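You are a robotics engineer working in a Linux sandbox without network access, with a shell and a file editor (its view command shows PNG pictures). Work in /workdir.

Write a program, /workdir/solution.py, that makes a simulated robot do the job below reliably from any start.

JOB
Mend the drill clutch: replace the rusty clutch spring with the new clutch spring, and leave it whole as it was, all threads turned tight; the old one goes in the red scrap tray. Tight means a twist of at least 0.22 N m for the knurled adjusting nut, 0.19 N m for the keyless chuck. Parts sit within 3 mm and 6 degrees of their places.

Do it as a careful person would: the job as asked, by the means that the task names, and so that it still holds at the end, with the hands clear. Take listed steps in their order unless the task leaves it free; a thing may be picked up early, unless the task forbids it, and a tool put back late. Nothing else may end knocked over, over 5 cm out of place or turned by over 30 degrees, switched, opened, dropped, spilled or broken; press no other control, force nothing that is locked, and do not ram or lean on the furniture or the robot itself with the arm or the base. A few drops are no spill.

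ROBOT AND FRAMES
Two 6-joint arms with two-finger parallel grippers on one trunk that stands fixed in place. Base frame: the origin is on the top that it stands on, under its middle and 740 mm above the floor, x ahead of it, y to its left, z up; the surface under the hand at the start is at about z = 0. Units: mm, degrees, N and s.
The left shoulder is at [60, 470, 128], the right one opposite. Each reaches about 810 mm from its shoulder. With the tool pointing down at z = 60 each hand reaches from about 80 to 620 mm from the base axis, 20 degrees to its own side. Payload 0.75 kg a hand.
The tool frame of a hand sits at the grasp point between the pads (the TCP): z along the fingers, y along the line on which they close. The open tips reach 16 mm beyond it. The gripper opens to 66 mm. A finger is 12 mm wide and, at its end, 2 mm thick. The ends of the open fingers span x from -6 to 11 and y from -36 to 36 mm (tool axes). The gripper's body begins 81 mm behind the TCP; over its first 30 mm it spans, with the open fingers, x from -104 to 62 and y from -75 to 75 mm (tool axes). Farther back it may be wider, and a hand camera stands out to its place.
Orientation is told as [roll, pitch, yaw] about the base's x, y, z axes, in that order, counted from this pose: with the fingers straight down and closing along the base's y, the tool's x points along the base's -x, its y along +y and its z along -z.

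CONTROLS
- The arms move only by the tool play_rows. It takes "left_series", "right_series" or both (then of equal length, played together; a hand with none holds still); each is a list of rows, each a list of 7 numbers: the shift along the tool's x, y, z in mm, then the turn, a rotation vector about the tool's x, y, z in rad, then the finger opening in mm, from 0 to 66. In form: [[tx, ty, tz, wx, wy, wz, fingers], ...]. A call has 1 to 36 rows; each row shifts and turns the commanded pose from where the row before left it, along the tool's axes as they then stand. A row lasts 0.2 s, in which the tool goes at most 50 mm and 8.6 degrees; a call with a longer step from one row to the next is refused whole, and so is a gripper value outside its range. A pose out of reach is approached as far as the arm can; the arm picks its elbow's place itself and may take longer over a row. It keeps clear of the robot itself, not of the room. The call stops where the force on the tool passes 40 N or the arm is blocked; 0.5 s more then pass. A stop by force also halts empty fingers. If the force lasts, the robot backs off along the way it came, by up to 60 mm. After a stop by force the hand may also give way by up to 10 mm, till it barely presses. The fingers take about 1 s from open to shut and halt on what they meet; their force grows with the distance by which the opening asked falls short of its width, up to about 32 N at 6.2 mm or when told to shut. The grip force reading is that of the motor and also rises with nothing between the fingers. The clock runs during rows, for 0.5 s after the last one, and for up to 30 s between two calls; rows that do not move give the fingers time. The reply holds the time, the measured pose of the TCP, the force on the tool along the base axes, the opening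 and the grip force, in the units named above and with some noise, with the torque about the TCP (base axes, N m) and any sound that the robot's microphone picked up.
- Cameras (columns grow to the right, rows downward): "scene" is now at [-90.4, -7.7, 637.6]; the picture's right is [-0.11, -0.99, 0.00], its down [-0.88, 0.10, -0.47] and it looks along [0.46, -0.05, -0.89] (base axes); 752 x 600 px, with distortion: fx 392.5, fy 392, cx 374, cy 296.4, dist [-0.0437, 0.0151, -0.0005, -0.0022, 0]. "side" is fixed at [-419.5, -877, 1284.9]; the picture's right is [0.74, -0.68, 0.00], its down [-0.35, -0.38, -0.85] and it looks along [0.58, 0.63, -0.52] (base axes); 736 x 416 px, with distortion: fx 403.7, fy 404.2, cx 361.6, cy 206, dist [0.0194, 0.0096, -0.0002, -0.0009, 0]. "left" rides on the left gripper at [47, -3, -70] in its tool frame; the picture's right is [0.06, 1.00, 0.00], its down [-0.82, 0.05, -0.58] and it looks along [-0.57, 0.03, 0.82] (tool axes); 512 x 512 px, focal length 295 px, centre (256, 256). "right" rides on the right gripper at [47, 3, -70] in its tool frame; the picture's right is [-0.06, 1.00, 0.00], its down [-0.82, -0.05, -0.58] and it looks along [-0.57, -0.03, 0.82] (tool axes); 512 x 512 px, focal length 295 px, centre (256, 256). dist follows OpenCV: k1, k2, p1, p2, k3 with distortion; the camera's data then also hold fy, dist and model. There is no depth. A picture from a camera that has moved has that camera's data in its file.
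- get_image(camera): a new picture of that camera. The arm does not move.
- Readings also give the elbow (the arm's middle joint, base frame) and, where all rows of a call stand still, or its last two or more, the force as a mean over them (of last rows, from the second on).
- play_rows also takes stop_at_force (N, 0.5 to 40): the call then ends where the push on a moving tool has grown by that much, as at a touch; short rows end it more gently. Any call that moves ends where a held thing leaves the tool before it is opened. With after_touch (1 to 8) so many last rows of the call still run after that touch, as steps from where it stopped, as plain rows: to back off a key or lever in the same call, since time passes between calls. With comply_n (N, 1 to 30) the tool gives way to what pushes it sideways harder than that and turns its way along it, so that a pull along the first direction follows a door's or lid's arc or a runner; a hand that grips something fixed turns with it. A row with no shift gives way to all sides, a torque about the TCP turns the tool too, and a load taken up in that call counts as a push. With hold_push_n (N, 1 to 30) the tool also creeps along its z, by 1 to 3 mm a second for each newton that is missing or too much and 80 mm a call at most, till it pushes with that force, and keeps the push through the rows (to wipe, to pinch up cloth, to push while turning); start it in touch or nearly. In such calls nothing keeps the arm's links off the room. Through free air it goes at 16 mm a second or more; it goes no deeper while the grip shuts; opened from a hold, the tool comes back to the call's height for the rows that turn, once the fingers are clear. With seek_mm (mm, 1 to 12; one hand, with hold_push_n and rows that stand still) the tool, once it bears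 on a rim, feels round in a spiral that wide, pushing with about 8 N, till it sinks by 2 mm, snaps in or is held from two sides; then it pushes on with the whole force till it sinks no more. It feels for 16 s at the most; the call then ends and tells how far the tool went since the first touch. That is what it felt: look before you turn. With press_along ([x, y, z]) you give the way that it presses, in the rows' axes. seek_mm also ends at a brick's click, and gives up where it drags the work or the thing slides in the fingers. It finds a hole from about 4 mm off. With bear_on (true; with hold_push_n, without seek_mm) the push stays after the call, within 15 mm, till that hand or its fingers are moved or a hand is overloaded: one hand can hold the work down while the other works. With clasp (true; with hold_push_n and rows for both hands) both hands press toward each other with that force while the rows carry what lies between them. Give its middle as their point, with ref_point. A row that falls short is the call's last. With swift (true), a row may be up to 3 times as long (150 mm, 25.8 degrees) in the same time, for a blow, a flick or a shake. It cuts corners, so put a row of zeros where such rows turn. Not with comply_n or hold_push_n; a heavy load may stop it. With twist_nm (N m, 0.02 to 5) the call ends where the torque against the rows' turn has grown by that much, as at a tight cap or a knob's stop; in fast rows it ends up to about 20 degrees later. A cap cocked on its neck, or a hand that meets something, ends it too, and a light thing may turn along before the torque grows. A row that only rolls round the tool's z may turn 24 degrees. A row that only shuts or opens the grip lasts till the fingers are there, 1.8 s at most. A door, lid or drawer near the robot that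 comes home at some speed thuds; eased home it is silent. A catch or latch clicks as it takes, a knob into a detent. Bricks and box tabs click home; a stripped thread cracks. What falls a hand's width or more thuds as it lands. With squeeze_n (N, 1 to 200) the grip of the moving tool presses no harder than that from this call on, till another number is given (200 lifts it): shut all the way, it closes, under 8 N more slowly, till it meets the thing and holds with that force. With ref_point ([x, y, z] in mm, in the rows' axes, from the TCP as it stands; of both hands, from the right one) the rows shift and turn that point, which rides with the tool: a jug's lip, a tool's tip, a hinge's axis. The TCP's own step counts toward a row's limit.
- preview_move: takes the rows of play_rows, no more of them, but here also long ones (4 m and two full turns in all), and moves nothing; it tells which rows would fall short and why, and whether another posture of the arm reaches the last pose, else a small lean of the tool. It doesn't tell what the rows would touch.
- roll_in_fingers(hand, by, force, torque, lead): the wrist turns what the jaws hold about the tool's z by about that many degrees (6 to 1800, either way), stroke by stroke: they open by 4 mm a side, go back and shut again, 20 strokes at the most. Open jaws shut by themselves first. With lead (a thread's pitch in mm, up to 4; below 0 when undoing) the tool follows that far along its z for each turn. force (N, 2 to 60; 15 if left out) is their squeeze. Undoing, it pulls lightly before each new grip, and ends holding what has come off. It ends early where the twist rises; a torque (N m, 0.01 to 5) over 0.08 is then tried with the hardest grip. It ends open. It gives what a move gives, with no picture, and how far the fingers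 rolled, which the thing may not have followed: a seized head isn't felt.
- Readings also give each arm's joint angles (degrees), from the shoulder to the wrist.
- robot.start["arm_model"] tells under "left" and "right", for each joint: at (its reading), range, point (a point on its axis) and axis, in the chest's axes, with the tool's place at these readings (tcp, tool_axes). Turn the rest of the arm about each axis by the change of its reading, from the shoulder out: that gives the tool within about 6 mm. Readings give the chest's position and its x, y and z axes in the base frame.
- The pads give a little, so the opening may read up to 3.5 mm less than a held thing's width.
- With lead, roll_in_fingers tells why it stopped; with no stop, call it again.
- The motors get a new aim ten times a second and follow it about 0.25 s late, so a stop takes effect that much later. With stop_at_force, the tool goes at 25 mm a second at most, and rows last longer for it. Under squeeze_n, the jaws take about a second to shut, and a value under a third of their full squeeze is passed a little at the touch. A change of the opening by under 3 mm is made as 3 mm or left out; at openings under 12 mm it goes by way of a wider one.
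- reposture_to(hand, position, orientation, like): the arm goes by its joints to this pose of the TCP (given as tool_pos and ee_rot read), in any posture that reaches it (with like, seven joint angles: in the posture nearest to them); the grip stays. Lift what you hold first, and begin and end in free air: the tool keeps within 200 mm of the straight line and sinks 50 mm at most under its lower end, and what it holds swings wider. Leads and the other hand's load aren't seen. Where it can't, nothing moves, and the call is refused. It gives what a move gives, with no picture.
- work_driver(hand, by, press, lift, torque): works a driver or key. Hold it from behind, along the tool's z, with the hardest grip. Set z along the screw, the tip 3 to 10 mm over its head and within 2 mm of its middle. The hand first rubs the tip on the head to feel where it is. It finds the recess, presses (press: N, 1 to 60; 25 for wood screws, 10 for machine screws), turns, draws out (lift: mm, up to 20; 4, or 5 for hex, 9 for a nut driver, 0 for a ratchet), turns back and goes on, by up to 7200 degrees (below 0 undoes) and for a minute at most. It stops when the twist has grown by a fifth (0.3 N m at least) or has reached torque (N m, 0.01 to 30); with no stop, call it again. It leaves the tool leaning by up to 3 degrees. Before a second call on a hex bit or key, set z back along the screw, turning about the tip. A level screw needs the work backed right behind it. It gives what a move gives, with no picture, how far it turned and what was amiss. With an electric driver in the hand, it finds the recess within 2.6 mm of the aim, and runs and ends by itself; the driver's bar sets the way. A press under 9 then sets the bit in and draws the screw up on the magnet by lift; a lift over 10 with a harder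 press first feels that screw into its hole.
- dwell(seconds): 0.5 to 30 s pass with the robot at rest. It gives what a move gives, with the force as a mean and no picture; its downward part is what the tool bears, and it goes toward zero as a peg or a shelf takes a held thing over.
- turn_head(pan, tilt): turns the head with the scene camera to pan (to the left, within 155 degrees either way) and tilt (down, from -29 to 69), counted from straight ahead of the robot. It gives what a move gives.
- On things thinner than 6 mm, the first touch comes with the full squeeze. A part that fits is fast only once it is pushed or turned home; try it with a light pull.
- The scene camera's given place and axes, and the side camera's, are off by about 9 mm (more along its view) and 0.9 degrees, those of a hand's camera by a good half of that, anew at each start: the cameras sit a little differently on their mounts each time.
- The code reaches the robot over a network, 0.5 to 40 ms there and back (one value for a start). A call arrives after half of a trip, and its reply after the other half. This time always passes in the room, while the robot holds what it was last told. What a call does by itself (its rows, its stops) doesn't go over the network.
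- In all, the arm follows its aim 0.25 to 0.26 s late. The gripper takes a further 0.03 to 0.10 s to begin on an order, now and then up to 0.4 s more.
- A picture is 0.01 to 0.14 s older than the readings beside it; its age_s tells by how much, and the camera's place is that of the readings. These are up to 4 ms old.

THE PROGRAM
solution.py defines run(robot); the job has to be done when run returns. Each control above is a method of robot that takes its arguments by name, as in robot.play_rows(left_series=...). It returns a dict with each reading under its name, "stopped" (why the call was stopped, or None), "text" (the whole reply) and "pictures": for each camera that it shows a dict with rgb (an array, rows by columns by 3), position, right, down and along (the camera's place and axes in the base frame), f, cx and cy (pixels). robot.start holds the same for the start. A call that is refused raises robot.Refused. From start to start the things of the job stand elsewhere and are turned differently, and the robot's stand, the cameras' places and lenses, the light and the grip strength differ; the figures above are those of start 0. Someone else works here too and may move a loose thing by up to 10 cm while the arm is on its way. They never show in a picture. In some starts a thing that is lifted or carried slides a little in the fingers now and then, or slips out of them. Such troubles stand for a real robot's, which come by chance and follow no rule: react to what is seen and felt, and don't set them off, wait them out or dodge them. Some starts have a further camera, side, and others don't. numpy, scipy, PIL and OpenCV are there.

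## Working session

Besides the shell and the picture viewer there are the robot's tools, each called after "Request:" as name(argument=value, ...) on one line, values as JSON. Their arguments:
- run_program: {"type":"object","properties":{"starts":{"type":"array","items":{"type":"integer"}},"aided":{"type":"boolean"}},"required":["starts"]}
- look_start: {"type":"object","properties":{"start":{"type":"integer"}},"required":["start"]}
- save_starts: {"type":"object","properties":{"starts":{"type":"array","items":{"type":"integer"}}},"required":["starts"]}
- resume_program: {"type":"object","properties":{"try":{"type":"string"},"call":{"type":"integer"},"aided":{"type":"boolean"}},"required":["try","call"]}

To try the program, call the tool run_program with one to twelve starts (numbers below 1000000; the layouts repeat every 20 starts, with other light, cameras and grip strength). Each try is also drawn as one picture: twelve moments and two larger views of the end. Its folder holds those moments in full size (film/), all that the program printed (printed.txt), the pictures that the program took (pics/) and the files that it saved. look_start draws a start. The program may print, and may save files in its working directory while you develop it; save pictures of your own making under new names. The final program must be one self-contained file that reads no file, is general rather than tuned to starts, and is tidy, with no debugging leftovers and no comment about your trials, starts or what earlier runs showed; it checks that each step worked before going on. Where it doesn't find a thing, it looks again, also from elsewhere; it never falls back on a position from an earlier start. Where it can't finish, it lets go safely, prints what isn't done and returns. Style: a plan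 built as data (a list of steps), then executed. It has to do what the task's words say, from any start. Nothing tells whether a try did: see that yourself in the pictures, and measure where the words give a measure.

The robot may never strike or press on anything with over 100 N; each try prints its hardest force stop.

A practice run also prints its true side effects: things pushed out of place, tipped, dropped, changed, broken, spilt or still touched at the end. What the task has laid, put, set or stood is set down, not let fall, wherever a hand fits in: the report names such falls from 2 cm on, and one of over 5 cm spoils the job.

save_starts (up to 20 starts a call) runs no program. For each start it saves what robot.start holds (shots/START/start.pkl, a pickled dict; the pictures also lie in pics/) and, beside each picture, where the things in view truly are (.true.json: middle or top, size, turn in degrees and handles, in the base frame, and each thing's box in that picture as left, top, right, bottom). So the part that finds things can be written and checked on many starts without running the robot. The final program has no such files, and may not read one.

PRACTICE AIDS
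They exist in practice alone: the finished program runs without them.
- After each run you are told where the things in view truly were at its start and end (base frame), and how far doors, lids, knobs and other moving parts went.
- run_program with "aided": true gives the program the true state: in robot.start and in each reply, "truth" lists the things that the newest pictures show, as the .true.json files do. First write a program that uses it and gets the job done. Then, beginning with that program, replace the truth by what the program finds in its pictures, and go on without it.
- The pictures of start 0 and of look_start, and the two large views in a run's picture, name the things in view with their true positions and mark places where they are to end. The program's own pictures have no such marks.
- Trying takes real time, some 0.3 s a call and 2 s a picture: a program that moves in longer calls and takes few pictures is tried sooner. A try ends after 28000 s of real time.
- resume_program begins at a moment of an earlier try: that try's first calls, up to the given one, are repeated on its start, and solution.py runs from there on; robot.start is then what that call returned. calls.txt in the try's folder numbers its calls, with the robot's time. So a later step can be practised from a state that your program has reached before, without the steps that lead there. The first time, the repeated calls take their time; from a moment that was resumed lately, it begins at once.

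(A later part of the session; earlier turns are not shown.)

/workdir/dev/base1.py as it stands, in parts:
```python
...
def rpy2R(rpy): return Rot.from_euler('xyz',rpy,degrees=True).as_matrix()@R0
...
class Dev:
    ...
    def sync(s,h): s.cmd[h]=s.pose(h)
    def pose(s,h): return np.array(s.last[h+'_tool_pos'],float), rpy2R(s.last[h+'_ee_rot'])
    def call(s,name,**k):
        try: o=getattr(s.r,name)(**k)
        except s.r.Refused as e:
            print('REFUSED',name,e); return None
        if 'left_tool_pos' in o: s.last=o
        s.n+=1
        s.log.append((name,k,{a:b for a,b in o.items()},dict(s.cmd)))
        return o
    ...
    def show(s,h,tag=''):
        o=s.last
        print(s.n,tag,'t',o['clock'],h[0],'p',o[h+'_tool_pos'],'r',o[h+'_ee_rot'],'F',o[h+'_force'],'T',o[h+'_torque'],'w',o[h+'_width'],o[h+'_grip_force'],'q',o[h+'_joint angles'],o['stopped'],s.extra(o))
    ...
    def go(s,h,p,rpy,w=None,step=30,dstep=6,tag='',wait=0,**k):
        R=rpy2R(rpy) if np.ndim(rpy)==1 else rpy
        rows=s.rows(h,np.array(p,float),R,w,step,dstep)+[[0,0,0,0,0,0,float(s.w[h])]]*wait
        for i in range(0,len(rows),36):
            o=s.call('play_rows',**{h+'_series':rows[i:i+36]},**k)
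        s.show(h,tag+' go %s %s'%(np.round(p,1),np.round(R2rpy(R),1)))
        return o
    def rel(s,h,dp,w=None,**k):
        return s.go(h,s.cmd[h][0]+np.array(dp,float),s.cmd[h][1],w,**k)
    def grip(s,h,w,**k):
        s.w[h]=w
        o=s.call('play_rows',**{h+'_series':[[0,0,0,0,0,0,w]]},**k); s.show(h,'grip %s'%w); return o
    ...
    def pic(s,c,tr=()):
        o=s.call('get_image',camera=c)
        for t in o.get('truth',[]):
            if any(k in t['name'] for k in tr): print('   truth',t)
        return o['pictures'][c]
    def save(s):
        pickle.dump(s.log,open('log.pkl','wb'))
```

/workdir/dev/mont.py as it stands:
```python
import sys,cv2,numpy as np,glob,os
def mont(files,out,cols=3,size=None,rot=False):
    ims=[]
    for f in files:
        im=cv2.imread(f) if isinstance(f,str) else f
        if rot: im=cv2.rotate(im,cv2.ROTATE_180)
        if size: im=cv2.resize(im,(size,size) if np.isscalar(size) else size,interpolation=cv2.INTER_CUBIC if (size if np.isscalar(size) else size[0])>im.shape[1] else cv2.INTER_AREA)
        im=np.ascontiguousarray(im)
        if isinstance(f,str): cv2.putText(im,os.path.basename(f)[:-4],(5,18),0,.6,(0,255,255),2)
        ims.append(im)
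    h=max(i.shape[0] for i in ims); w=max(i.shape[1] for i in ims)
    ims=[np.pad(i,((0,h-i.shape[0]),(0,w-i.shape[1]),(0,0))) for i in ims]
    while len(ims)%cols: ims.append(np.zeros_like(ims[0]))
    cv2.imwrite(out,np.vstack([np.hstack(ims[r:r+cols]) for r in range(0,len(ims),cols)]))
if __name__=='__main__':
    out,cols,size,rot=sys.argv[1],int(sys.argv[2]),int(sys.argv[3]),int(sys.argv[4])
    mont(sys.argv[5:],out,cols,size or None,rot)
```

View /workdir/pics/a.png

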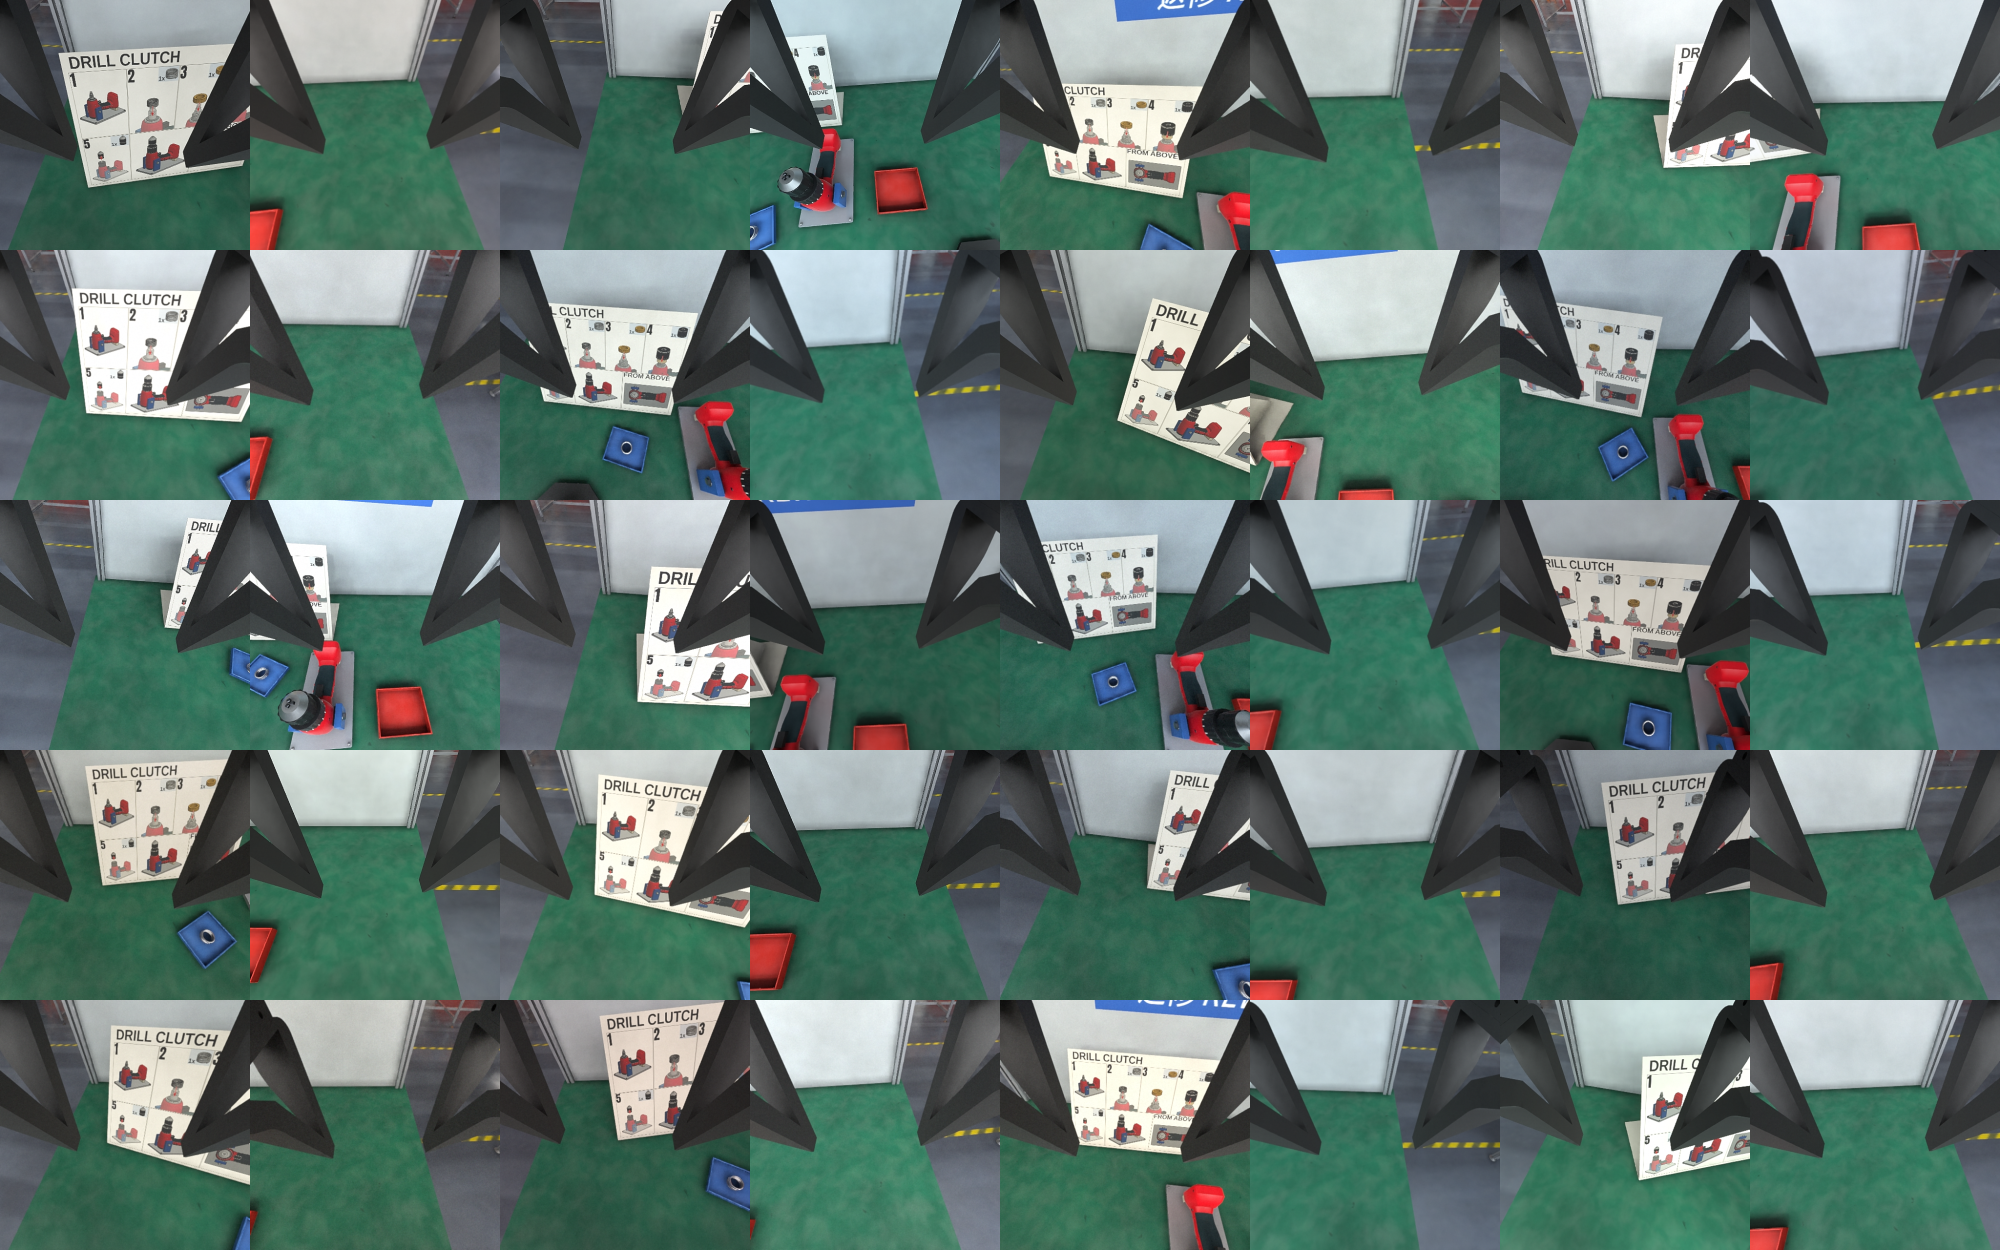

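```bash
cd /workdir/dev; cat >> base1.py <<'EOF'
def spin(d,h,deg,dz=0,step=20,**k):
    """deg>0 clockwise from above (about tool z); dz along tool z"""
    n=int(np.ceil(abs(deg)/step))
    rows=[[0,0,dz/n,0,0,float(np.radians(deg/n)),float(d.w[h])]]*n
    p,R=d.cmd[h]
    d.cmd[h]=(p+R[:,2]*dz,R@Rot.from_rotvec([0,0,np.radians(deg)]).as_matrix())
    o=d.call('play_rows',**{h+'_series':rows},**k); d.show(h,'spin %s'%deg); return o
EOF
cat base1.py > ../solution.py; cat >> ../solution.py <<'EOF'
def run(robot):
    d=Dev(robot)
    L='left'
    d.go('right',[240,-170,200],[0,-45,85]); 
    d.go(L,[220,150,300],[0,-5,-70])
    d.go(L,[230,0,268],[0,0,-70],wait=3); d.pic(L)
    spin(d,L,160); d.pic(L)
    for i in range(7):
        spin(d,L,-45); d.pic(L)
    spin(d,L,315)
    d.rel(L,[-1.5,0,-45],step=10)
    d.pic(L); d.pic('right')
    for i in range(3):
        d.grip(L,0); 
        spin(d,L,-160); d.pic('right',['chuck'])
        spin(d,L,-160); d.pic('right',['chuck'])
        d.grip(L,60)
        spin(d,L,320)
    d.save()
EOF
```

```text
(no output)
```

Request:
run_program(starts=[0], aided=true)

```text
start 0: the program ran to its end; ended at 58 s after 45 calls; force stops 0; side effects: none; picture: runs/004_start0/film.png
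truly, at the start (base frame, mm): clutch spring middle [145.0, 151.0, 12.0], turned -62.0 degrees; clutch collar middle [230.0, 0.0, 154.0], turned -90.0 degrees; keyless chuck middle [230.0, 0.0, 206.0], turned -90.0 degrees; red scrap tray top [240.0, -200.0, 4.0], turned -90.0 degrees; leaflet middle [473.0, 371.0, 133.0], turned -79.0 degrees; scrap tray middle [240.0, -200.0, 13.0], turned -90.0 degrees
truly, at the end (base frame, mm): clutch spring middle [145.0, 151.0, 12.0], turned -62.0 degrees; clutch collar middle [230.0, 0.0, 154.0], turned -90.0 degrees; keyless chuck middle [230.0, 0.0, 209.0], turned 146.0 degrees; red scrap tray top [240.0, -200.0, 4.0], turned -90.0 degrees; scrap tray middle [240.0, -200.0, 13.0], turned -90.0 degrees; spares tray middle [145.0, 151.0, 6.0], turned -62.0 degrees
 None []
31 spin 320 t 37.0 l p [230.8, -0.4, 211.6] r [-1.3, -1.3, 130.4] F [-2.4, 8.8, -6.2] T [-0.27, -0.09, -0.02] w 59.8 0.1 q [70.3, 32.9, 0.0, 44.8, -0.8, 103.9, -159.5] None []
32 grip 0 t 38.7 l p [233.3, -0.5, 212.3] r [-1.3, -1.0, 130.4] F [-3.5, 11.5, -4.6] T [-0.33, -0.24, 0.01] w 40.7 31.6 q [70.1, 32.9, 0.0, 44.7, -0.9, 103.7, -159.7] None []
33 spin -160 t 40.8 l p [231.0, 3.6, 212.4] r [0.5, 2.6, -70.5] F [-1.7, 6.8, -0.6] T [-0.03, 0.48, -0.07] w 40.7 32.0 q [70.1, 32.8, 0.0, 44.8, -0.5, 105.0, -0.6] None []
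   truth {'name': 'keyless chuck', 'centre': [230.0, 0.0, 207.0], 'size': [42.0, 42.0, 63.0], 'yaw': 30.0, 'tilt': 0, 'foot_top_z': [176.0, 239.0]}
35 spin -160 t 43.0 l p [231.8, -0.8, 212.7] r [-0.1, -1.4, 89.5] F [-0.3, 2.5, -0.5] T [0.27, 0.49, -0.04] w 40.7 32.3 q [70.2, 32.8, 0.0, 44.8, -0.6, 103.7, 159.5] None []
   truth {'name': 'keyless chuck', 'centre': [230.0, 0.0, 208.0], 'size': [42.0, 42.0, 63.0], 'yaw': -170.0, 'tilt': 0, 'foot_top_z': [176.0, 240.0]}
37 grip 60 t 43.9 l p [230.6, -1.2, 212.8] r [-0.3, -1.4, 90.0] F [1.5, -2.9, 0.4] T [0.05, 0.07, -0.02] w 59.6 0.1 q [70.4, 32.8, 0.0, 44.8, -0.8, 103.6, 160.2] None []
38 spin 320 t 47.6 l p [230.5, -1.5, 214.3] r [-1.1, -0.7, 130.5] F [3.5, -9.7, 4.7] T [0.28, 0.01, 0.02] w 59.6 0.1 q [70.4, 32.7, 0.0, 44.6, -0.9, 103.7, -159.3] None []
39 grip 0 t 49.3 l p [233.3, -0.2, 213.9] r [-1.1, -0.8, 130.6] F [4.1, -9.4, 4.9] T [0.35, 0.06, 0.0] w 40.7 31.5 q [70.1, 32.7, 0.0, 44.7, -0.8, 103.7, -159.5] None []
40 spin -160 t 51.5 l p [230.8, 3.8, 214.1] r [0.4, 2.4, -70.3] F [0.0, 3.7, 3.8] T [0.22, 0.47, -0.05] w 40.7 31.8 q [70.0, 32.7, 0.0, 44.7, -0.4, 105.0, -0.4] None []
   truth {'name': 'keyless chuck', 'centre': [230.0, 0.0, 209.0], 'size': [42.0, 42.0, 63.0], 'yaw': -13.0, 'tilt': 0, 'foot_top_z': [177.0, 240.0]}
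42 spin -160 t 53.6 l p [231.7, -0.6, 214.3] r [-0.2, -1.3, 89.7] F [-0.1, 1.4, -0.5] T [0.22, 0.61, -0.02] w 40.7 31.7 q [70.2, 32.7, 0.0, 44.7, -0.6, 103.7, 159.7] None []
   truth {'name': 'keyless chuck', 'centre': [230.0, 0.0, 209.0], 'size': [42.0, 42.0, 63.0], 'yaw': 146.0, 'tilt': 0, 'foot_top_z': [178.0, 241.0]}
44 grip 60 t 54.6 l p [231.4, -0.7, 214.3] r [-0.1, -1.2, 90.3] F [1.6, -3.9, 1.4] T [0.28, 0.0, 0.0] w 59.6 0.0 q [70.2, 32.7, 0.0, 44.7, -0.5, 103.7, 160.3] None []
45 spin 320 t 58.3 l p [230.1, -1.0, 214.1] r [-1.2, -0.8, 130.2] F [-0.7, 2.9, -3.4] T [-0.27, -0.05, -0.04] w 59.6 0.0 q [70.5, 32.7, 0.0, 44.8, -0.8, 103.7, -159.6] None []
```

```bash
cd /workdir/runs; ls; cat $(ls -d */ | tail -1)printed.txt | head -22; ls $(ls -d */ | tail -1)pics/*.png | xargs -n1 basename | xargs
```

```text
002_start0
003_start0
004_start0
1  go [ 240 -170  200] [  0. -45.  85.] t 3.8 r p [241.5, -171.8, 199.9] r [-1.1, -44.4, 85.7] F [1.4, 0.4, 3.2] T [-0.14, 0.05, 0.14] w 66.0 0.0 q [43.5, -21.9, 0.0, 128.5, 40.5, 44.4, -64.1] None []
2  go [220 150 300] [  0.  -5. -70.] t 6.7 l p [220.9, 153.6, 296.9] r [0.5, -4.1, -69.8] F [-3.7, 7.7, -6.1] T [-0.02, 0.05, 0.0] w 66.0 0.1 q [63.1, -2.2, 0.0, 79.6, 0.0, 98.6, -6.7] None []
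3  go [230   0 268] [  0.   0. -70.] t 9.1 l p [231.2, -1.6, 263.8] r [0.7, 0.7, -70.0] F [-1.5, 5.6, -1.5] T [-0.21, -0.17, -0.01] w 66.0 0.0 q [70.3, 43.7, 0.0, 14.1, -0.8, 122.9, -0.2] None []
5 spin 160 t 11.3 l p [231.8, -2.8, 257.1] r [-1.1, -1.1, 130.4] F [-1.2, 3.4, -4.2] T [-0.21, -0.16, 0.03] w 66.0 0.1 q [70.3, 42.7, 0.0, 17.6, -0.8, 121.1, -159.8] None []
7 spin -45 t 12.6 l p [232.1, -3.8, 252.9] r [-1.9, -0.1, 175.1] F [4.9, -13.1, 4.2] T [0.19, 0.01, -0.01] w 66.0 0.0 q [70.3, 42.6, 0.0, 18.7, -0.8, 120.4, -115.1] None []
9 spin -45 t 13.8 l p [231.4, -3.4, 255.2] r [-1.2, 1.1, -140.2] F [3.7, -11.6, 4.6] T [0.28, 0.03, 0.05] w 66.0 0.1 q [70.3, 42.6, 0.0, 18.1, -0.7, 120.8, -70.3] None []
11 spin -45 t 15.0 l p [230.8, -1.2, 263.6] r [0.3, 1.0, -95.3] F [-3.1, 8.1, -3.2] T [-0.23, -0.08, -0.03] w 66.0 0.1 q [70.3, 43.0, 0.0, 15.5, -0.8, 122.3, -25.5] None []
13 spin -45 t 16.4 l p [231.5, -1.8, 260.9] r [1.1, 0.7, -50.1] F [-3.3, 7.0, -4.2] T [-0.26, -0.14, 0.06] w 66.0 0.0 q [70.3, 42.9, 0.0, 16.3, -0.9, 121.8, 19.7] None []
15 spin -45 t 17.5 l p [231.8, -4.2, 251.9] r [1.9, 0.2, -5.2] F [0.4, -2.9, -2.4] T [-0.23, -0.11, 0.06] w 66.0 0.0 q [70.3, 42.8, 0.0, 18.6, -0.7, 120.5, 64.7] None []
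17 spin -45 t 18.6 l p [231.6, -1.9, 258.4] r [1.1, -1.2, 39.8] F [-2.3, 6.8, -4.4] T [-0.29, -0.02, -0.04] w 66.0 0.1 q [70.3, 42.8, 0.0, 17.1, -0.9, 121.5, 109.7] None []
19 spin -45 t 19.8 l p [231.1, -1.6, 263.7] r [-0.3, -1.0, 84.7] F [-2.1, 7.8, -2.3] T [-0.28, -0.02, -0.09] w 66.0 0.1 q [70.3, 42.9, 0.0, 15.8, -0.8, 122.0, 154.6] None []
21 spin 315 t 23.8 l p [231.3, -2.8, 259.4] r [-1.0, -0.8, 130.1] F [-2.1, 5.5, -4.7] T [-0.28, -0.02, -0.05] w 66.0 0.0 q [70.3, 42.8, 0.0, 16.9, -0.7, 121.3, -160.1] None []
22  go [228.5   0.  223. ] [  0.   0. 130.] t 25.4 l p [231.5, -2.1, 207.9] r [-1.3, -1.4, 129.9] F [7.7, -20.9, 6.7] T [0.26, 0.05, -0.04] w 66.0 0.0 q [70.3, 33.4, 0.0, 44.7, -0.8, 103.6, -160.0] None []
25 grip 0 t 27.1 l p [233.5, -1.0, 208.1] r [-1.5, -1.4, 130.3] F [6.7, -16.6, 3.2] T [0.27, 0.2, 0.03] w 40.7 31.5 q [70.1, 33.3, 0.0, 44.9, -0.9, 103.6, -159.8] None []
26 spin -160 t 29.2 l p [230.9, 3.9, 208.8] r [0.4, 3.2, -70.4] F [2.7, -4.4, 4.4] T [0.21, 0.55, -0.05] w 40.7 32.2 q [70.0, 33.2, 0.0, 45.0, -0.4, 105.1, -0.6] None []
   truth {'name': 'keyless chuck', 'centre': [230.0, 0.0, 206.0], 'size': [42.0, 42.0, 63.0], 'yaw': 71.0, 'tilt': 0, 'foot_top_z': [175.0, 238.0]}
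28 spin -160 t 31.3 l p [231.5, -1.2, 209.6] r [0.1, -1.7, 89.5] F [5.9, -14.7, 6.9] T [0.34, 0.31, -0.03] w 40.7 32.2 q [70.2, 33.0, 0.0, 45.0, -0.6, 103.5, 159.5] None []
   truth {'name': 'keyless chuck', 'centre': [230.0, 0.0, 207.0], 'size': [42.0, 42.0, 63.0], 'yaw': -128.0, 'tilt': 0, 'foot_top_z': [175.0, 238.0]}
30 grip 60 t 33.3 l p [231.4, -0.9, 209.7] r [0.1, -1.7, 89.8] F [-4.5, 11.2, -6.5] T [-0.27, -0.05, 0.01] w 59.8 0.0 q [70.2, 32.9, 0.0, 45.2, -0.6, 103.5, 159.8] None []
31 spin 320 t 37.0 l p [230.8, -0.4, 211.6] r [-1.3, -1.3, 130.4] F [-2.4, 8.8, -6.2] T [-0.27, -0.09, -0.02] w 59.8 0.1 q [70.3, 32.9, 0.0, 44.8, -0.8, 103.9, -159.5] None []
32 grip 0 t 38.7 l p [233.3, -0.5, 212.3] r [-1.3, -1.0, 130.4] F [-3.5, 11.5, -4.6] T [-0.33, -0.24, 0.01] w 40.7 31.6 q [70.1, 32.9, 0.0, 44.7, -0.9, 103.7, -159.7] None []
33 spin -160 t 40.8 l p [231.0, 3.6, 212.4] r [0.5, 2.6, -70.5] F [-1.7, 6.8, -0.6] T [-0.03, 0.48, -0.07] w 40.7 32.0 q [70.1, 32.8, 0.0, 44.8, -0.5, 105.0, -0.6] None []
000_left.png 000_right.png 000_scene.png 000_side.png 005_left.png 007_left.png 010_left.png 012_left.png 014_left.png 016_left.png 018_left.png 021_left.png 023_left.png 027_left.png 028_right.png 032_right.png 034_right.png 040_right.png 043_right.png 049_right.png 051_right.png
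```

```bash
cd /workdir/dev; cat base1.py > ../solution.py; cat >> ../solution.py <<'EOF'
def run(robot):
    d=Dev(robot)
    L='left'
    d.cmd[L]=(np.array([228.5,0,223]),rpy2R([0,0,130]))
    d.w[L]=60
    for i in range(5):
        d.grip(L,0); 
        spin(d,L,-160,-.6); d.pic('right',['chuck'])
        spin(d,L,-160,-.6); d.pic('right',['chuck'])
        d.grip(L,60)
        spin(d,L,320)
    d.save()
EOF
```

```text
(no output)
```

Request:
resume_program(try="004_start0", call=45, aided=true)

```text
start 0: the program ran to its end; ended at 114 s after 35 calls; force stops 0; side effects: none; picture: runs/005_start0/film.png
truly, at the start (base frame, mm): clutch spring middle [145.0, 151.0, 12.0], turned -62.0 degrees; clutch collar middle [230.0, 0.0, 154.0], turned -90.0 degrees; keyless chuck middle [230.0, 0.0, 206.0], turned -90.0 degrees; red scrap tray top [240.0, -200.0, 4.0], turned -90.0 degrees; leaflet middle [473.0, 371.0, 133.0], turned -79.0 degrees; scrap tray middle [240.0, -200.0, 13.0], turned -90.0 degrees
truly, at the end (base frame, mm): clutch spring middle [145.0, 151.0, 12.0], turned -62.0 degrees; clutch collar middle [230.0, 0.0, 154.0], turned -90.0 degrees; keyless chuck middle [230.0, 0.0, 211.0], turned -65.0 degrees; red scrap tray top [240.0, -200.0, 4.0], turned -90.0 degrees; scrap tray middle [240.0, -200.0, 13.0], turned -90.0 degrees; spares tray middle [145.0, 151.0, 6.0], turned -62.0 degrees
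ne []
21 spin 320 t 91.9 l p [229.7, -0.2, 219.6] r [-1.0, -0.9, 130.4] F [1.1, -6.7, 3.5] T [0.29, 0.09, -0.03] w 60.0 0.1 q [70.4, 32.8, 0.0, 43.5, -0.6, 104.9, -159.4] None []
22 grip 0 t 93.5 l p [232.1, 0.5, 219.6] r [-0.9, -0.9, 130.3] F [1.0, -1.9, 0.9] T [0.12, -0.04, 0.05] w 41.2 31.4 q [70.1, 32.8, 0.0, 43.5, -0.6, 104.9, -159.8] None []
23 spin -160 t 95.7 l p [231.6, 1.8, 221.2] r [0.9, 1.4, -70.0] F [-7.2, 19.4, -3.4] T [-0.19, -0.1, -0.03] w 41.2 31.9 q [70.2, 32.8, 0.0, 43.1, -0.9, 105.5, 0.0] None []
   truth {'name': 'keyless chuck', 'centre': [230.0, -1.0, 212.0], 'size': [42.0, 42.0, 63.0], 'yaw': 179.0, 'tilt': 1, 'foot_top_z': [180.0, 245.0]}
25 spin -160 t 97.9 l p [230.8, 0.2, 222.4] r [-0.3, -1.3, 89.8] F [0.3, -1.6, 1.6] T [0.24, 0.11, 0.0] w 41.2 31.6 q [70.3, 32.9, 0.0, 42.6, -0.7, 105.5, 159.8] None []
   truth {'name': 'keyless chuck', 'centre': [229.0, 0.0, 214.0], 'size': [42.0, 42.0, 63.0], 'yaw': -21.0, 'tilt': 0, 'foot_top_z': [182.0, 245.0]}
27 grip 60 t 98.8 l p [230.6, -0.2, 222.4] r [-0.2, -1.2, 89.8] F [0.6, -3.1, 1.0] T [0.27, 0.04, -0.02] w 60.0 0.1 q [70.3, 32.9, 0.0, 42.6, -0.6, 105.4, 159.9] None []
28 spin 320 t 102.6 l p [230.3, -0.6, 223.9] r [-1.0, -0.6, 130.5] F [-2.3, 5.6, -3.6] T [0.08, 0.11, -0.03] w 60.0 0.1 q [70.4, 33.0, 0.0, 42.3, -0.8, 105.5, -159.3] None []
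29 grip 0 t 104.2 l p [232.2, 0.0, 223.8] r [-1.2, -0.5, 130.3] F [-5.5, 16.3, -0.5] T [-0.25, -0.02, -0.01] w 40.9 31.8 q [70.2, 33.0, 0.0, 42.3, -1.0, 105.6, -159.7] None []
30 spin -160 t 106.5 l p [231.5, 2.1, 224.1] r [0.9, 1.4, -70.0] F [-6.4, 18.1, -2.8] T [-0.15, -0.1, -0.02] w 40.9 32.0 q [70.2, 32.9, 0.0, 42.3, -0.9, 106.2, -0.1] None []
   truth {'name': 'keyless chuck', 'centre': [230.0, -1.0, 211.0], 'size': [42.0, 42.0, 63.0], 'yaw': 135.0, 'tilt': 1, 'foot_top_z': [179.0, 243.0]}
32 spin -160 t 108.7 l p [231.4, -0.0, 224.4] r [-0.3, -1.3, 89.7] F [4.0, -7.1, 5.0] T [0.32, 0.12, 0.0] w 40.9 32.4 q [70.3, 33.4, 0.0, 41.5, -0.8, 106.3, 159.7] None []
   truth {'name': 'keyless chuck', 'centre': [230.0, 0.0, 212.0], 'size': [42.0, 42.0, 63.0], 'yaw': -65.0, 'tilt': 0, 'foot_top_z': [180.0, 243.0]}
34 grip 60 t 110.1 l p [231.2, 0.1, 224.5] r [-0.2, -1.4, 89.9] F [2.9, -8.6, 4.6] T [0.26, 0.05, 0.02] w 60.0 0.0 q [70.2, 33.4, 0.0, 41.4, -0.7, 106.3, 159.9] None []
35 spin 320 t 113.8 l p [230.3, -1.4, 223.0] r [-1.1, -0.7, 130.5] F [1.9, -4.1, 1.8] T [-0.1, 0.04, -0.04] w 60.0 0.1 q [70.4, 33.4, 0.0, 41.8, -0.8, 105.9, -159.3] None []
```

```bash
cd /workdir/runs; ls; cat $(ls -d */ | tail -1)printed.txt | grep -E "truth|spin -160" | cut -c1-200; ls $(ls -d */ | tail -1)pics/*.png | xargs -n1 basename | xargs; tail -3 $(ls -d */ | tail -1)calls.txt
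```

```text
002_start0
003_start0
004_start0
005_start0
2 spin -160 t 62.1 l p [231.2, 3.2, 214.2] r [0.5, 2.1, -70.5] F [4.4, -8.6, 11.2] T [0.39, 0.47, -0.03] w 40.7 32.1 q [70.1, 32.6, 0.0, 44.9, -0.6, 104.7, -0.6] None []
   truth {'name': 'keyless chuck', 'centre': [230.0, 0.0, 210.0], 'size': [42.0, 42.0, 63.0], 'yaw': -57.0, 'tilt': 0, 'foot_top_z': [178.0, 241.0]}
4 spin -160 t 64.2 l p [231.9, -0.2, 214.9] r [-0.1, -1.4, 89.6] F [2.6, -4.9, 1.0] T [0.28, 0.51, -0.03] w 40.7 32.1 q [70.2, 32.7, 0.0, 44.5, -0.6, 104.0, 159.6] None []
   truth {'name': 'keyless chuck', 'centre': [230.0, 0.0, 210.0], 'size': [42.0, 42.0, 63.0], 'yaw': 103.0, 'tilt': 0, 'foot_top_z': [179.0, 242.0]}
9 spin -160 t 73.1 l p [230.9, 3.7, 215.2] r [0.5, 2.3, -70.2] F [2.0, -4.6, 6.6] T [0.3, 0.48, -0.02] w 40.7 31.5 q [70.1, 32.8, 0.0, 44.4, -0.5, 105.2, -0.3] None []
   truth {'name': 'keyless chuck', 'centre': [230.0, 0.0, 211.0], 'size': [42.0, 42.0, 63.0], 'yaw': -100.0, 'tilt': 0, 'foot_top_z': [179.0, 242.0]}
11 spin -160 t 75.3 l p [229.7, -0.1, 218.3] r [-0.2, -1.4, 89.7] F [-3.7, 11.0, -7.4] T [-0.04, -0.06, 0.0] w 40.7 32.3 q [70.4, 32.7, 0.0, 43.8, -0.7, 104.7, 159.9] None []
   truth {'name': 'keyless chuck', 'centre': [228.0, 0.0, 214.0], 'size': [42.0, 42.0, 63.0], 'yaw': 59.0, 'tilt': 2, 'foot_top_z': [181.0, 246.0]}
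16 spin -160 t 84.4 l p [231.3, 2.6, 220.5] r [0.8, 1.6, -70.1] F [-2.9, 9.3, 0.7] T [0.02, -0.02, 0.04] w 41.2 32.1 q [70.2, 32.8, 0.0, 43.4, -0.8, 105.6, -0.2] None []
   truth {'name': 'keyless chuck', 'centre': [230.0, -1.0, 211.0], 'size': [42.0, 42.0, 63.0], 'yaw': -140.0, 'tilt': 1, 'foot_top_z': [179.0, 243.0]}
18 spin -160 t 86.6 l p [231.3, 0.1, 221.7] r [-0.4, -1.1, 89.7] F [-1.9, 6.9, -1.8] T [0.15, -0.03, 0.05] w 41.2 31.9 q [70.3, 32.8, 0.0, 43.1, -0.8, 105.0, 159.7] None []
   truth {'name': 'keyless chuck', 'centre': [230.0, 0.0, 212.0], 'size': [42.0, 42.0, 63.0], 'yaw': 20.0, 'tilt': 0, 'foot_top_z': [181.0, 244.0]}
23 spin -160 t 95.7 l p [231.6, 1.8, 221.2] r [0.9, 1.4, -70.0] F [-7.2, 19.4, -3.4] T [-0.19, -0.1, -0.03] w 41.2 31.9 q [70.2, 32.8, 0.0, 43.1, -0.9, 105.5, 0.0] None []
   truth {'name': 'keyless chuck', 'centre': [230.0, -1.0, 212.0], 'size': [42.0, 42.0, 63.0], 'yaw': 179.0, 'tilt': 1, 'foot_top_z': [180.0, 245.0]}
25 spin -160 t 97.9 l p [230.8, 0.2, 222.4] r [-0.3, -1.3, 89.8] F [0.3, -1.6, 1.6] T [0.24, 0.11, 0.0] w 41.2 31.6 q [70.3, 32.9, 0.0, 42.6, -0.7, 105.5, 159.8] None []
   truth {'name': 'keyless chuck', 'centre': [229.0, 0.0, 214.0], 'size': [42.0, 42.0, 63.0], 'yaw': -21.0, 'tilt': 0, 'foot_top_z': [182.0, 245.0]}
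30 spin -160 t 106.5 l p [231.5, 2.1, 224.1] r [0.9, 1.4, -70.0] F [-6.4, 18.1, -2.8] T [-0.15, -0.1, -0.02] w 40.9 32.0 q [70.2, 32.9, 0.0, 42.3, -0.9, 106.2, -0.1] None []
   truth {'name': 'keyless chuck', 'centre': [230.0, -1.0, 211.0], 'size': [42.0, 42.0, 63.0], 'yaw': 135.0, 'tilt': 1, 'foot_top_z': [179.0, 243.0]}
32 spin -160 t 108.7 l p [231.4, -0.0, 224.4] r [-0.3, -1.3, 89.7] F [4.0, -7.1, 5.0] T [0.32, 0.12, 0.0] w 40.9 32.4 q [70.3, 33.4, 0.0, 41.5, -0.8, 106.3, 159.7] None []
   truth {'name': 'keyless chuck', 'centre': [230.0, 0.0, 212.0], 'size': [42.0, 42.0, 63.0], 'yaw': -65.0, 'tilt': 0, 'foot_top_z': [180.0, 243.0]}
059_right.png 061_right.png 068_right.png 070_right.png 077_right.png 079_right.png 086_right.png 088_right.png 095_right.png 097_right.png
78 108.7 s get_image
79 110.1 s play_rows
80 113.8 s play_rows
```

```bash
cd /workdir/dev; cat >> base1.py <<'EOF'
def goto(d,h,p,rpy,n=3,tol=1.0,**k):
    p=np.array(p,float); R=rpy2R(rpy)
    d.go(h,p+getattr(d,'off',0),R,**k)
    for i in range(n):
        e=p-d.pose(h)[0]
        if np.abs(e).max()<tol: break
        d.rel(h,0.7*e)
EOF
cat base1.py > ../solution.py; cat >> ../solution.py <<'EOF'
def run(robot):
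    d=Dev(robot)
    L='left'
    d.cmd[L]=(np.array([228.5,0,229]),rpy2R([0,0,130]))
    d.w[L]=60
    spin(d,L,-160)
    d.rel(L,[1,0,-6])
    d.grip(L,0); d.pic(L); d.pic('right',['chuck'])
    d.rel(L,[0,0,10],step=5); d.pic(L); d.pic('right',['chuck'])
    d.rel(L,[0,0,10],step=5); d.pic(L); d.pic('right',['chuck'])
    d.rel(L,[0,0,10],step=5); d.pic(L); d.pic('right',['chuck'])
    d.go(L,[220,60,255],[0,0,-70],step=15); d.pic(L); d.pic('right',['chuck'])
    d.go(L,[190,280,200],[0,0,-55]);
    d.go(L,[190,280,70],[0,0,-55]); d.pic(L,['chuck'])
    d.rel(L,[0,0,-45],step=4,stop_at_force=6); d.pic(L,['chuck']); d.sync(L)
    d.grip(L,66); d.pic(L,['chuck'])
    d.rel(L,[0,0,60]);  d.pic(L,['chuck'])
    d.go(L,[190,280,200],[0,0,-55]);  d.pic(L,['chuck'])
    d.go(L,[230,0,240],[0,0,-70]); d.pic(L)
    d.go(L,[230,0,215],[0,0,-70]); d.pic(L)
    d.go(L,[230,0,172],[0,0,-70],step=8); d.pic(L); d.pic('right',['collar'])
    d.grip(L,0); d.pic(L); d.pic('right',['collar'])
    for i in range(4):
        d.rel(L,[0,0,8],step=4); d.pic('right',['collar'])
    d.save()
EOF
```

```text
(no output)
```

Request:
resume_program(try="005_start0", call=80, aided=true)

```text
start 0: the program ran to its end; ended at 144 s after 46 calls; force stops 0; side effects: rw collar is still touched; picture: runs/006_start0/film.png
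truly, at the start (base frame, mm): clutch spring middle [145.0, 151.0, 12.0], turned -62.0 degrees; clutch collar middle [230.0, 0.0, 154.0], turned -90.0 degrees; keyless chuck middle [230.0, 0.0, 206.0], turned -90.0 degrees; red scrap tray top [240.0, -200.0, 4.0], turned -90.0 degrees; leaflet middle [473.0, 371.0, 133.0], turned -79.0 degrees; scrap tray middle [240.0, -200.0, 13.0], turned -90.0 degrees
truly, at the end (base frame, mm): clutch spring middle [145.0, 151.0, 12.0], turned -62.0 degrees; knurled adjusting nut middle [230.0, 0.0, 162.0], turned -90.0 degrees; clutch collar middle [230.0, 1.0, 192.0], turned -90.0 degrees; keyless chuck middle [188.0, 283.0, 32.0], turned -48.0 degrees; rusty clutch spring middle [230.0, 0.0, 148.0], turned -90.0 degrees; red scrap tray top [240.0, -200.0, 4.0], turned -90.0 degrees; scrap tray middle [240.0, -200.0, 13.0], turned -90.0 degrees; spares tray middle [145.0, 151.0, 6.0], turned -62.0 degrees
, 'yaw': -48.0, 'tilt': 0, 'foot_top_z': [0.0, 63.0]}
29  go [230   0 240] [  0.   0. -70.] t 135.7 l p [231.7, 2.5, 234.8] r [0.0, 0.4, -69.4] F [-4.8, 16.0, -8.2] T [-0.17, -0.08, 0.02] w 65.8 0.0 q [69.9, 32.7, 0.0, 40.5, 0.0, 107.3, 0.4] None []
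31  go [230   0 215] [  0.   0. -70.] t 136.5 l p [232.5, -0.6, 199.4] r [0.1, 1.7, -69.5] F [7.0, -19.7, 5.0] T [0.21, 0.04, 0.01] w 65.8 0.1 q [69.9, 32.5, 0.0, 47.9, 0.0, 101.3, 0.3] None []
33  go [230   0 172] [  0.   0. -70.] t 138.3 l p [231.6, 1.1, 157.4] r [0.1, 1.8, -69.8] F [7.2, -18.6, 3.8] T [0.26, 0.07, -0.03] w 65.8 0.0 q [69.9, 31.1, 0.0, 58.3, 0.0, 92.5, 0.0] None []
   truth {'name': 'clutch collar', 'centre': [230.0, 0.0, 154.0], 'size': [53.0, 53.0, 39.0], 'yaw': -90.0, 'tilt': 0, 'foot_top_z': [134.0, 173.0]}
36 grip 0 t 140.0 l p [231.6, 1.2, 157.5] r [0.1, 1.8, -69.9] F [2.5, -7.9, 0.5] T [0.15, 0.12, 0.01] w 51.5 31.9 q [69.9, 31.0, 0.0, 58.4, -0.1, 92.4, 0.0] None []
   truth {'name': 'clutch collar', 'centre': [230.0, 0.0, 154.0], 'size': [53.0, 53.0, 39.0], 'yaw': -90.0, 'tilt': 0, 'foot_top_z': [134.0, 173.0]}
39  go [230.   0. 180.] [  0.   0. -70.] t 140.9 l p [231.6, 2.0, 165.0] r [0.1, 1.9, -69.9] F [-0.9, 3.8, -6.8] T [-0.28, -0.13, 0.0] w 51.5 32.0 q [69.9, 31.0, 0.0, 57.1, -0.1, 93.9, 0.0] None ['heard: pop']
   truth {'name': 'clutch collar', 'centre': [230.0, 1.0, 161.0], 'size': [53.0, 53.0, 39.0], 'yaw': -90.0, 'tilt': 0, 'foot_top_z': [142.0, 181.0]}
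41  go [230.   0. 188.] [  0.   0. -70.] t 141.9 l p [231.8, 1.5, 176.1] r [0.1, 1.6, -69.8] F [-1.9, 6.6, -6.4] T [-0.27, -0.1, -0.01] w 51.5 31.8 q [69.9, 31.0, 0.0, 55.0, -0.1, 95.7, 0.0] None []
   truth {'name': 'clutch collar', 'centre': [230.0, 0.0, 172.0], 'size': [53.0, 53.0, 39.0], 'yaw': -90.0, 'tilt': 0, 'foot_top_z': [153.0, 192.0]}
43  go [230.   0. 196.] [  0.   0. -70.] t 142.8 l p [231.8, 1.3, 187.2] r [0.1, 1.3, -69.8] F [-3.8, 9.9, -6.2] T [-0.29, -0.1, 0.0] w 51.5 32.2 q [69.9, 31.0, 0.0, 52.9, -0.1, 97.5, 0.0] None []
   truth {'name': 'clutch collar', 'centre': [230.0, 0.0, 183.0], 'size': [53.0, 53.0, 39.0], 'yaw': -90.0, 'tilt': 1, 'foot_top_z': [163.0, 203.0]}
45  go [230.   0. 204.] [  0.   0. -70.] t 143.8 l p [231.6, 2.3, 195.7] r [0.1, 1.2, -69.8] F [-3.6, 11.6, -7.0] T [-0.28, -0.1, 0.0] w 51.5 31.8 q [69.9, 31.0, 0.0, 51.2, -0.1, 99.1, 0.0] None []
   truth {'name': 'clutch collar', 'centre': [230.0, 1.0, 192.0], 'size': [53.0, 53.0, 39.0], 'yaw': -90.0, 'tilt': 1, 'foot_top_z': [172.0, 212.0]}
```

```bash
cd /workdir/runs; D=$(ls -d */ | tail -1); head -32 ${D}printed.txt | cut -c1-330; ls ${D}pics/*.png | xargs -n1 basename | xargs; tail -3 ${D}calls.txt; python3 ../dev/mont.py ../pics/a.png 5 400 1 ${D}pics/*.png
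```

```text
1 spin -160 t 116.0 l p [229.8, -1.2, 223.2] r [0.7, 1.1, -70.3] F [-2.1, 6.9, -4.8] T [-0.11, -0.14, -0.03] w 60.0 0.1 q [70.4, 33.4, 0.0, 41.7, -0.7, 106.0, -0.1] None []
2  go [229.5   0.  223. ] [  0.   0. -70.] t 116.7 l p [230.9, -1.8, 214.4] r [0.7, 1.4, -70.1] F [6.1, -16.5, 6.6] T [0.3, 0.02, 0.01] w 60.0 0.1 q [70.4, 33.4, 0.0, 43.5, -0.7, 104.6, 0.1] None []
3 grip 0 t 118.3 l p [232.4, -1.1, 214.5] r [0.8, 1.4, -69.9] F [2.9, -8.3, 1.6] T [0.0, -0.09, 0.04] w 40.9 32.0 q [70.3, 33.3, 0.0, 43.5, -0.8, 104.6, 0.1] None []
   truth {'name': 'keyless chuck', 'centre': [230.0, 0.0, 211.0], 'size': [42.0, 42.0, 63.0], 'yaw': -64.0, 'tilt': 0, 'foot_top_z': [179.0, 242.0]}
6  go [229.5   0.  233. ] [  0.   0. -70.] t 119.3 l p [232.1, 0.2, 228.3] r [0.8, 1.1, -69.8] F [-6.8, 17.9, -10.3] T [-0.24, -0.18, 0.02] w 40.9 32.3 q [70.2, 33.6, 0.0, 40.3, -0.8, 107.2, 0.1] None []
   truth {'name': 'keyless chuck', 'centre': [229.0, 1.0, 225.0], 'size': [42.0, 42.0, 63.0], 'yaw': -64.0, 'tilt': 0, 'foot_top_z': [193.0, 256.0]}
9  go [229.5   0.  243. ] [  0.   0. -70.] t 120.3 l p [231.9, 0.5, 238.0] r [0.8, 1.2, -69.8] F [-7.0, 18.3, -11.1] T [-0.27, -0.13, 0.03] w 40.9 32.1 q [70.2, 34.8, 0.0, 36.2, -0.8, 110.2, 0.1] None []
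   truth {'name': 'keyless chuck', 'centre': [229.0, 2.0, 235.0], 'size': [42.0, 42.0, 63.0], 'yaw': -64.0, 'tilt': 0, 'foot_top_z': [203.0, 266.0]}
12  go [229.5   0.  253. ] [  0.   0. -70.] t 121.3 l p [231.6, 0.1, 248.2] r [0.7, 1.1, -69.8] F [-6.1, 18.7, -12.1] T [-0.21, -0.14, 0.0] w 40.9 32.1 q [70.2, 36.8, 0.0, 30.6, -0.8, 113.8, 0.1] None []
   truth {'name': 'keyless chuck', 'centre': [229.0, 1.0, 245.0], 'size': [42.0, 42.0, 63.0], 'yaw': -64.0, 'tilt': 0, 'foot_top_z': [213.0, 276.0]}
15  go [220  60 255] [  0.   0. -70.] t 122.9 l p [221.3, 55.3, 243.8] r [0.7, 2.1, -69.8] F [5.9, -17.1, 5.5] T [0.29, 0.03, 0.03] w 40.7 31.7 q [69.1, 19.8, 0.0, 60.0, -0.8, 102.4, -1.0] None []
   truth {'name': 'keyless chuck', 'centre': [218.0, 56.0, 240.0], 'size': [42.0, 42.0, 63.0], 'yaw': -64.0, 'tilt': 1, 'foot_top_z': [208.0, 272.0]}
18  go [190 280 200] [  0.   0. -55.] t 125.0 l p [191.9, 278.6, 200.5] r [0.6, 0.8, -55.1] F [3.6, -6.4, 2.5] T [0.19, 0.06, 0.02] w 40.7 32.0 q [55.9, -23.2, 0.0, 118.3, -0.6, 85.7, 0.8] None []
19  go [190 280  70] [  0.   0. -55.] t 126.6 l p [191.9, 278.0, 73.6] r [0.6, -0.1, -55.1] F [1.2, -0.6, 2.8] T [0.14, 0.14, 0.0] w 40.7 31.7 q [56.1, -15.3, 0.0, 137.4, -0.8, 57.8, 1.4] None []
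   truth {'name': 'keyless chuck', 'centre': [187.0, 280.0, 70.0], 'size': [42.0, 42.0, 63.0], 'yaw': -48.0, 'tilt': 2, 'foot_top_z': [38.0, 102.0]}
21  go [190. 280.  25.] [  0.   0. -55.] t 129.6 l p [192.4, 280.1, 34.7] r [0.7, -0.1, -55.2] F [-0.2, 0.8, -2.3] T [-0.33, -0.19, 0.0] w 40.7 31.9 q [55.7, -9.9, 0.0, 141.5, -0.9, 48.3, 1.1] stopped in row 12 (left hand): the force on the tool changed by as much as was asked; the commanded pose now lies on the row's line, as f
   truth {'name': 'keyless chuck', 'centre': [189.0, 282.0, 32.0], 'size': [42.0, 42.0, 63.0], 'yaw': -48.0, 'tilt': 0, 'foot_top_z': [0.0, 63.0]}
23 grip 66 t 130.8 l p [192.6, 281.1, 34.8] r [0.5, 0.1, -55.2] F [1.0, -2.4, -2.0] T [-0.18, -0.24, -0.03] w 65.8 0.2 q [55.4, -9.9, 0.0, 141.5, -0.6, 48.5, 0.5] None []
   truth {'name': 'keyless chuck', 'centre': [188.0, 283.0, 32.0], 'size': [42.0, 42.0, 63.0], 'yaw': -48.0, 'tilt': 0, 'foot_top_z': [0.0, 63.0]}
25  go [192.4 280.1  94.7] [  0.7  -0.1 -55.2] t 131.8 l p [191.0, 284.2, 89.4] r [0.5, 1.0, -55.0] F [0.6, 0.9, -6.0] T [-0.2, -0.06, 0.0] w 65.8 0.1 q [55.2, -17.4, 0.0, 135.8, -0.6, 62.6, 0.4] None []
   truth {'name': 'keyless chuck', 'centre': [188.0, 283.0, 32.0], 'size': [42.0, 42.0, 63.0], 'yaw': -48.0, 'tilt': 0, 'foot_top_z': [0.0, 63.0]}
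27  go [190 280 200] [  0.   0. -55.] t 133.1 l p [190.3, 282.0, 192.7] r [0.1, 1.0, -55.0] F [-0.1, -0.4, -5.9] T [-0.18, -0.21, 0.02] w 65.8 0.0 q [55.3, -23.6, 0.0, 120.2, 0.0, 84.5, 0.2] None []
   truth {'name': 'keyless chuck', 'centre': [188.0, 283.0, 32.0], 'size': [42.0, 42.0, 63.0], 'yaw': -48.0, 'tilt': 0, 'foot_top_z': [0.0, 63.0]}
29  go [230   0 240] [  0.   0. -70.] t 135.7 l p [231.7, 2.5, 234.8] r [0.0, 0.4, -69.4] F [-4.8, 16.0, -8.2] T [-0.17, -0.08, 0.02] w 65.8 0.0 q [69.9, 32.7, 0.0, 40.5, 0.0, 107.3, 0.4] None []
31  go [230   0 215] [  0.   0. -70.] t 136.5 l p [232.5, -0.6, 199.4] r [0.1, 1.7, -69.5] F [7.0, -19.7, 5.0] T [0.21, 0.04, 0.01] w 65.8 0.1 q [69.9, 32.5, 0.0, 47.9, 0.0, 101.3, 0.3] None []
33  go [230   0 172] [  0.   0. -70.] t 138.3 l p [231.6, 1.1, 157.4] r [0.1, 1.8, -69.8] F [7.2, -18.6, 3.8] T [0.26, 0.07, -0.03] w 65.8 0.0 q [69.9, 31.1, 0.0, 58.3, 0.0, 92.5, 0.0] None []
   truth {'name': 'clutch collar', 'centre': [230.0, 0.0, 154.0], 'size': [53.0, 53.0, 39.0], 'yaw': -90.0, 'tilt': 0, 'foot_top_z': [134.0, 173.0]}
36 grip 0 t 140.0 l p [231.6, 1.2, 157.5] r [0.1, 1.8, -69.9] F [2.5, -7.9, 0.5] T [0.15, 0.12, 0.01] w 51.5 31.9 q [69.9, 31.0, 0.0, 58.4, -0.1, 92.4, 0.0] None []
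   truth {'name': 'clutch collar', 'centre': [230.0, 0.0, 154.0], 'size': [53.0, 53.0, 39.0], 'yaw': -90.0, 'tilt': 0, 'foot_top_z': [134.0, 173.0]}
39  go [230.   0. 180.] [  0.   0. -70.] t 140.9 l p [231.6, 2.0, 165.0] r [0.1, 1.9, -69.9] F [-0.9, 3.8, -6.8] T [-0.28, -0.13, 0.0] w 51.5 32.0 q [69.9, 31.0, 0.0, 57.1, -0.1, 93.9, 0.0] None ['heard: pop']
   truth {'name': 'clutch collar', 'centre': [230.0, 1.0, 161.0], 'size': [53.0, 53.0, 39.0], 'yaw': -90.0, 'tilt': 0, 'foot_top_z': [142.0, 181.0]}
41  go [230.   0. 188.] [  0.   0. -70.] t 141.9 l p [231.8, 1.5, 176.1] r [0.1, 1.6, -69.8] F [-1.9, 6.6, -6.4] T [-0.27, -0.1, -0.01] w 51.5 31.8 q [69.9, 31.0, 0.0, 55.0, -0.1, 95.7, 0.0] None []
107_left.png 108_right.png 110_left.png 111_right.png 113_left.png 114_right.png 116_left.png 117_right.png 120_left.png 121_right.png 124_left.png 127_left.png 129_left.png 131_left.png 133_left.png 135_left.png 138_left.png 140_left.png 141_right.png 143_left.png 144_right.png 146_right.png 148_right.png 150_right.png 153_right.png
124 142.9 s get_image
125 143.8 s play_rows
126 143.8 s get_image
```

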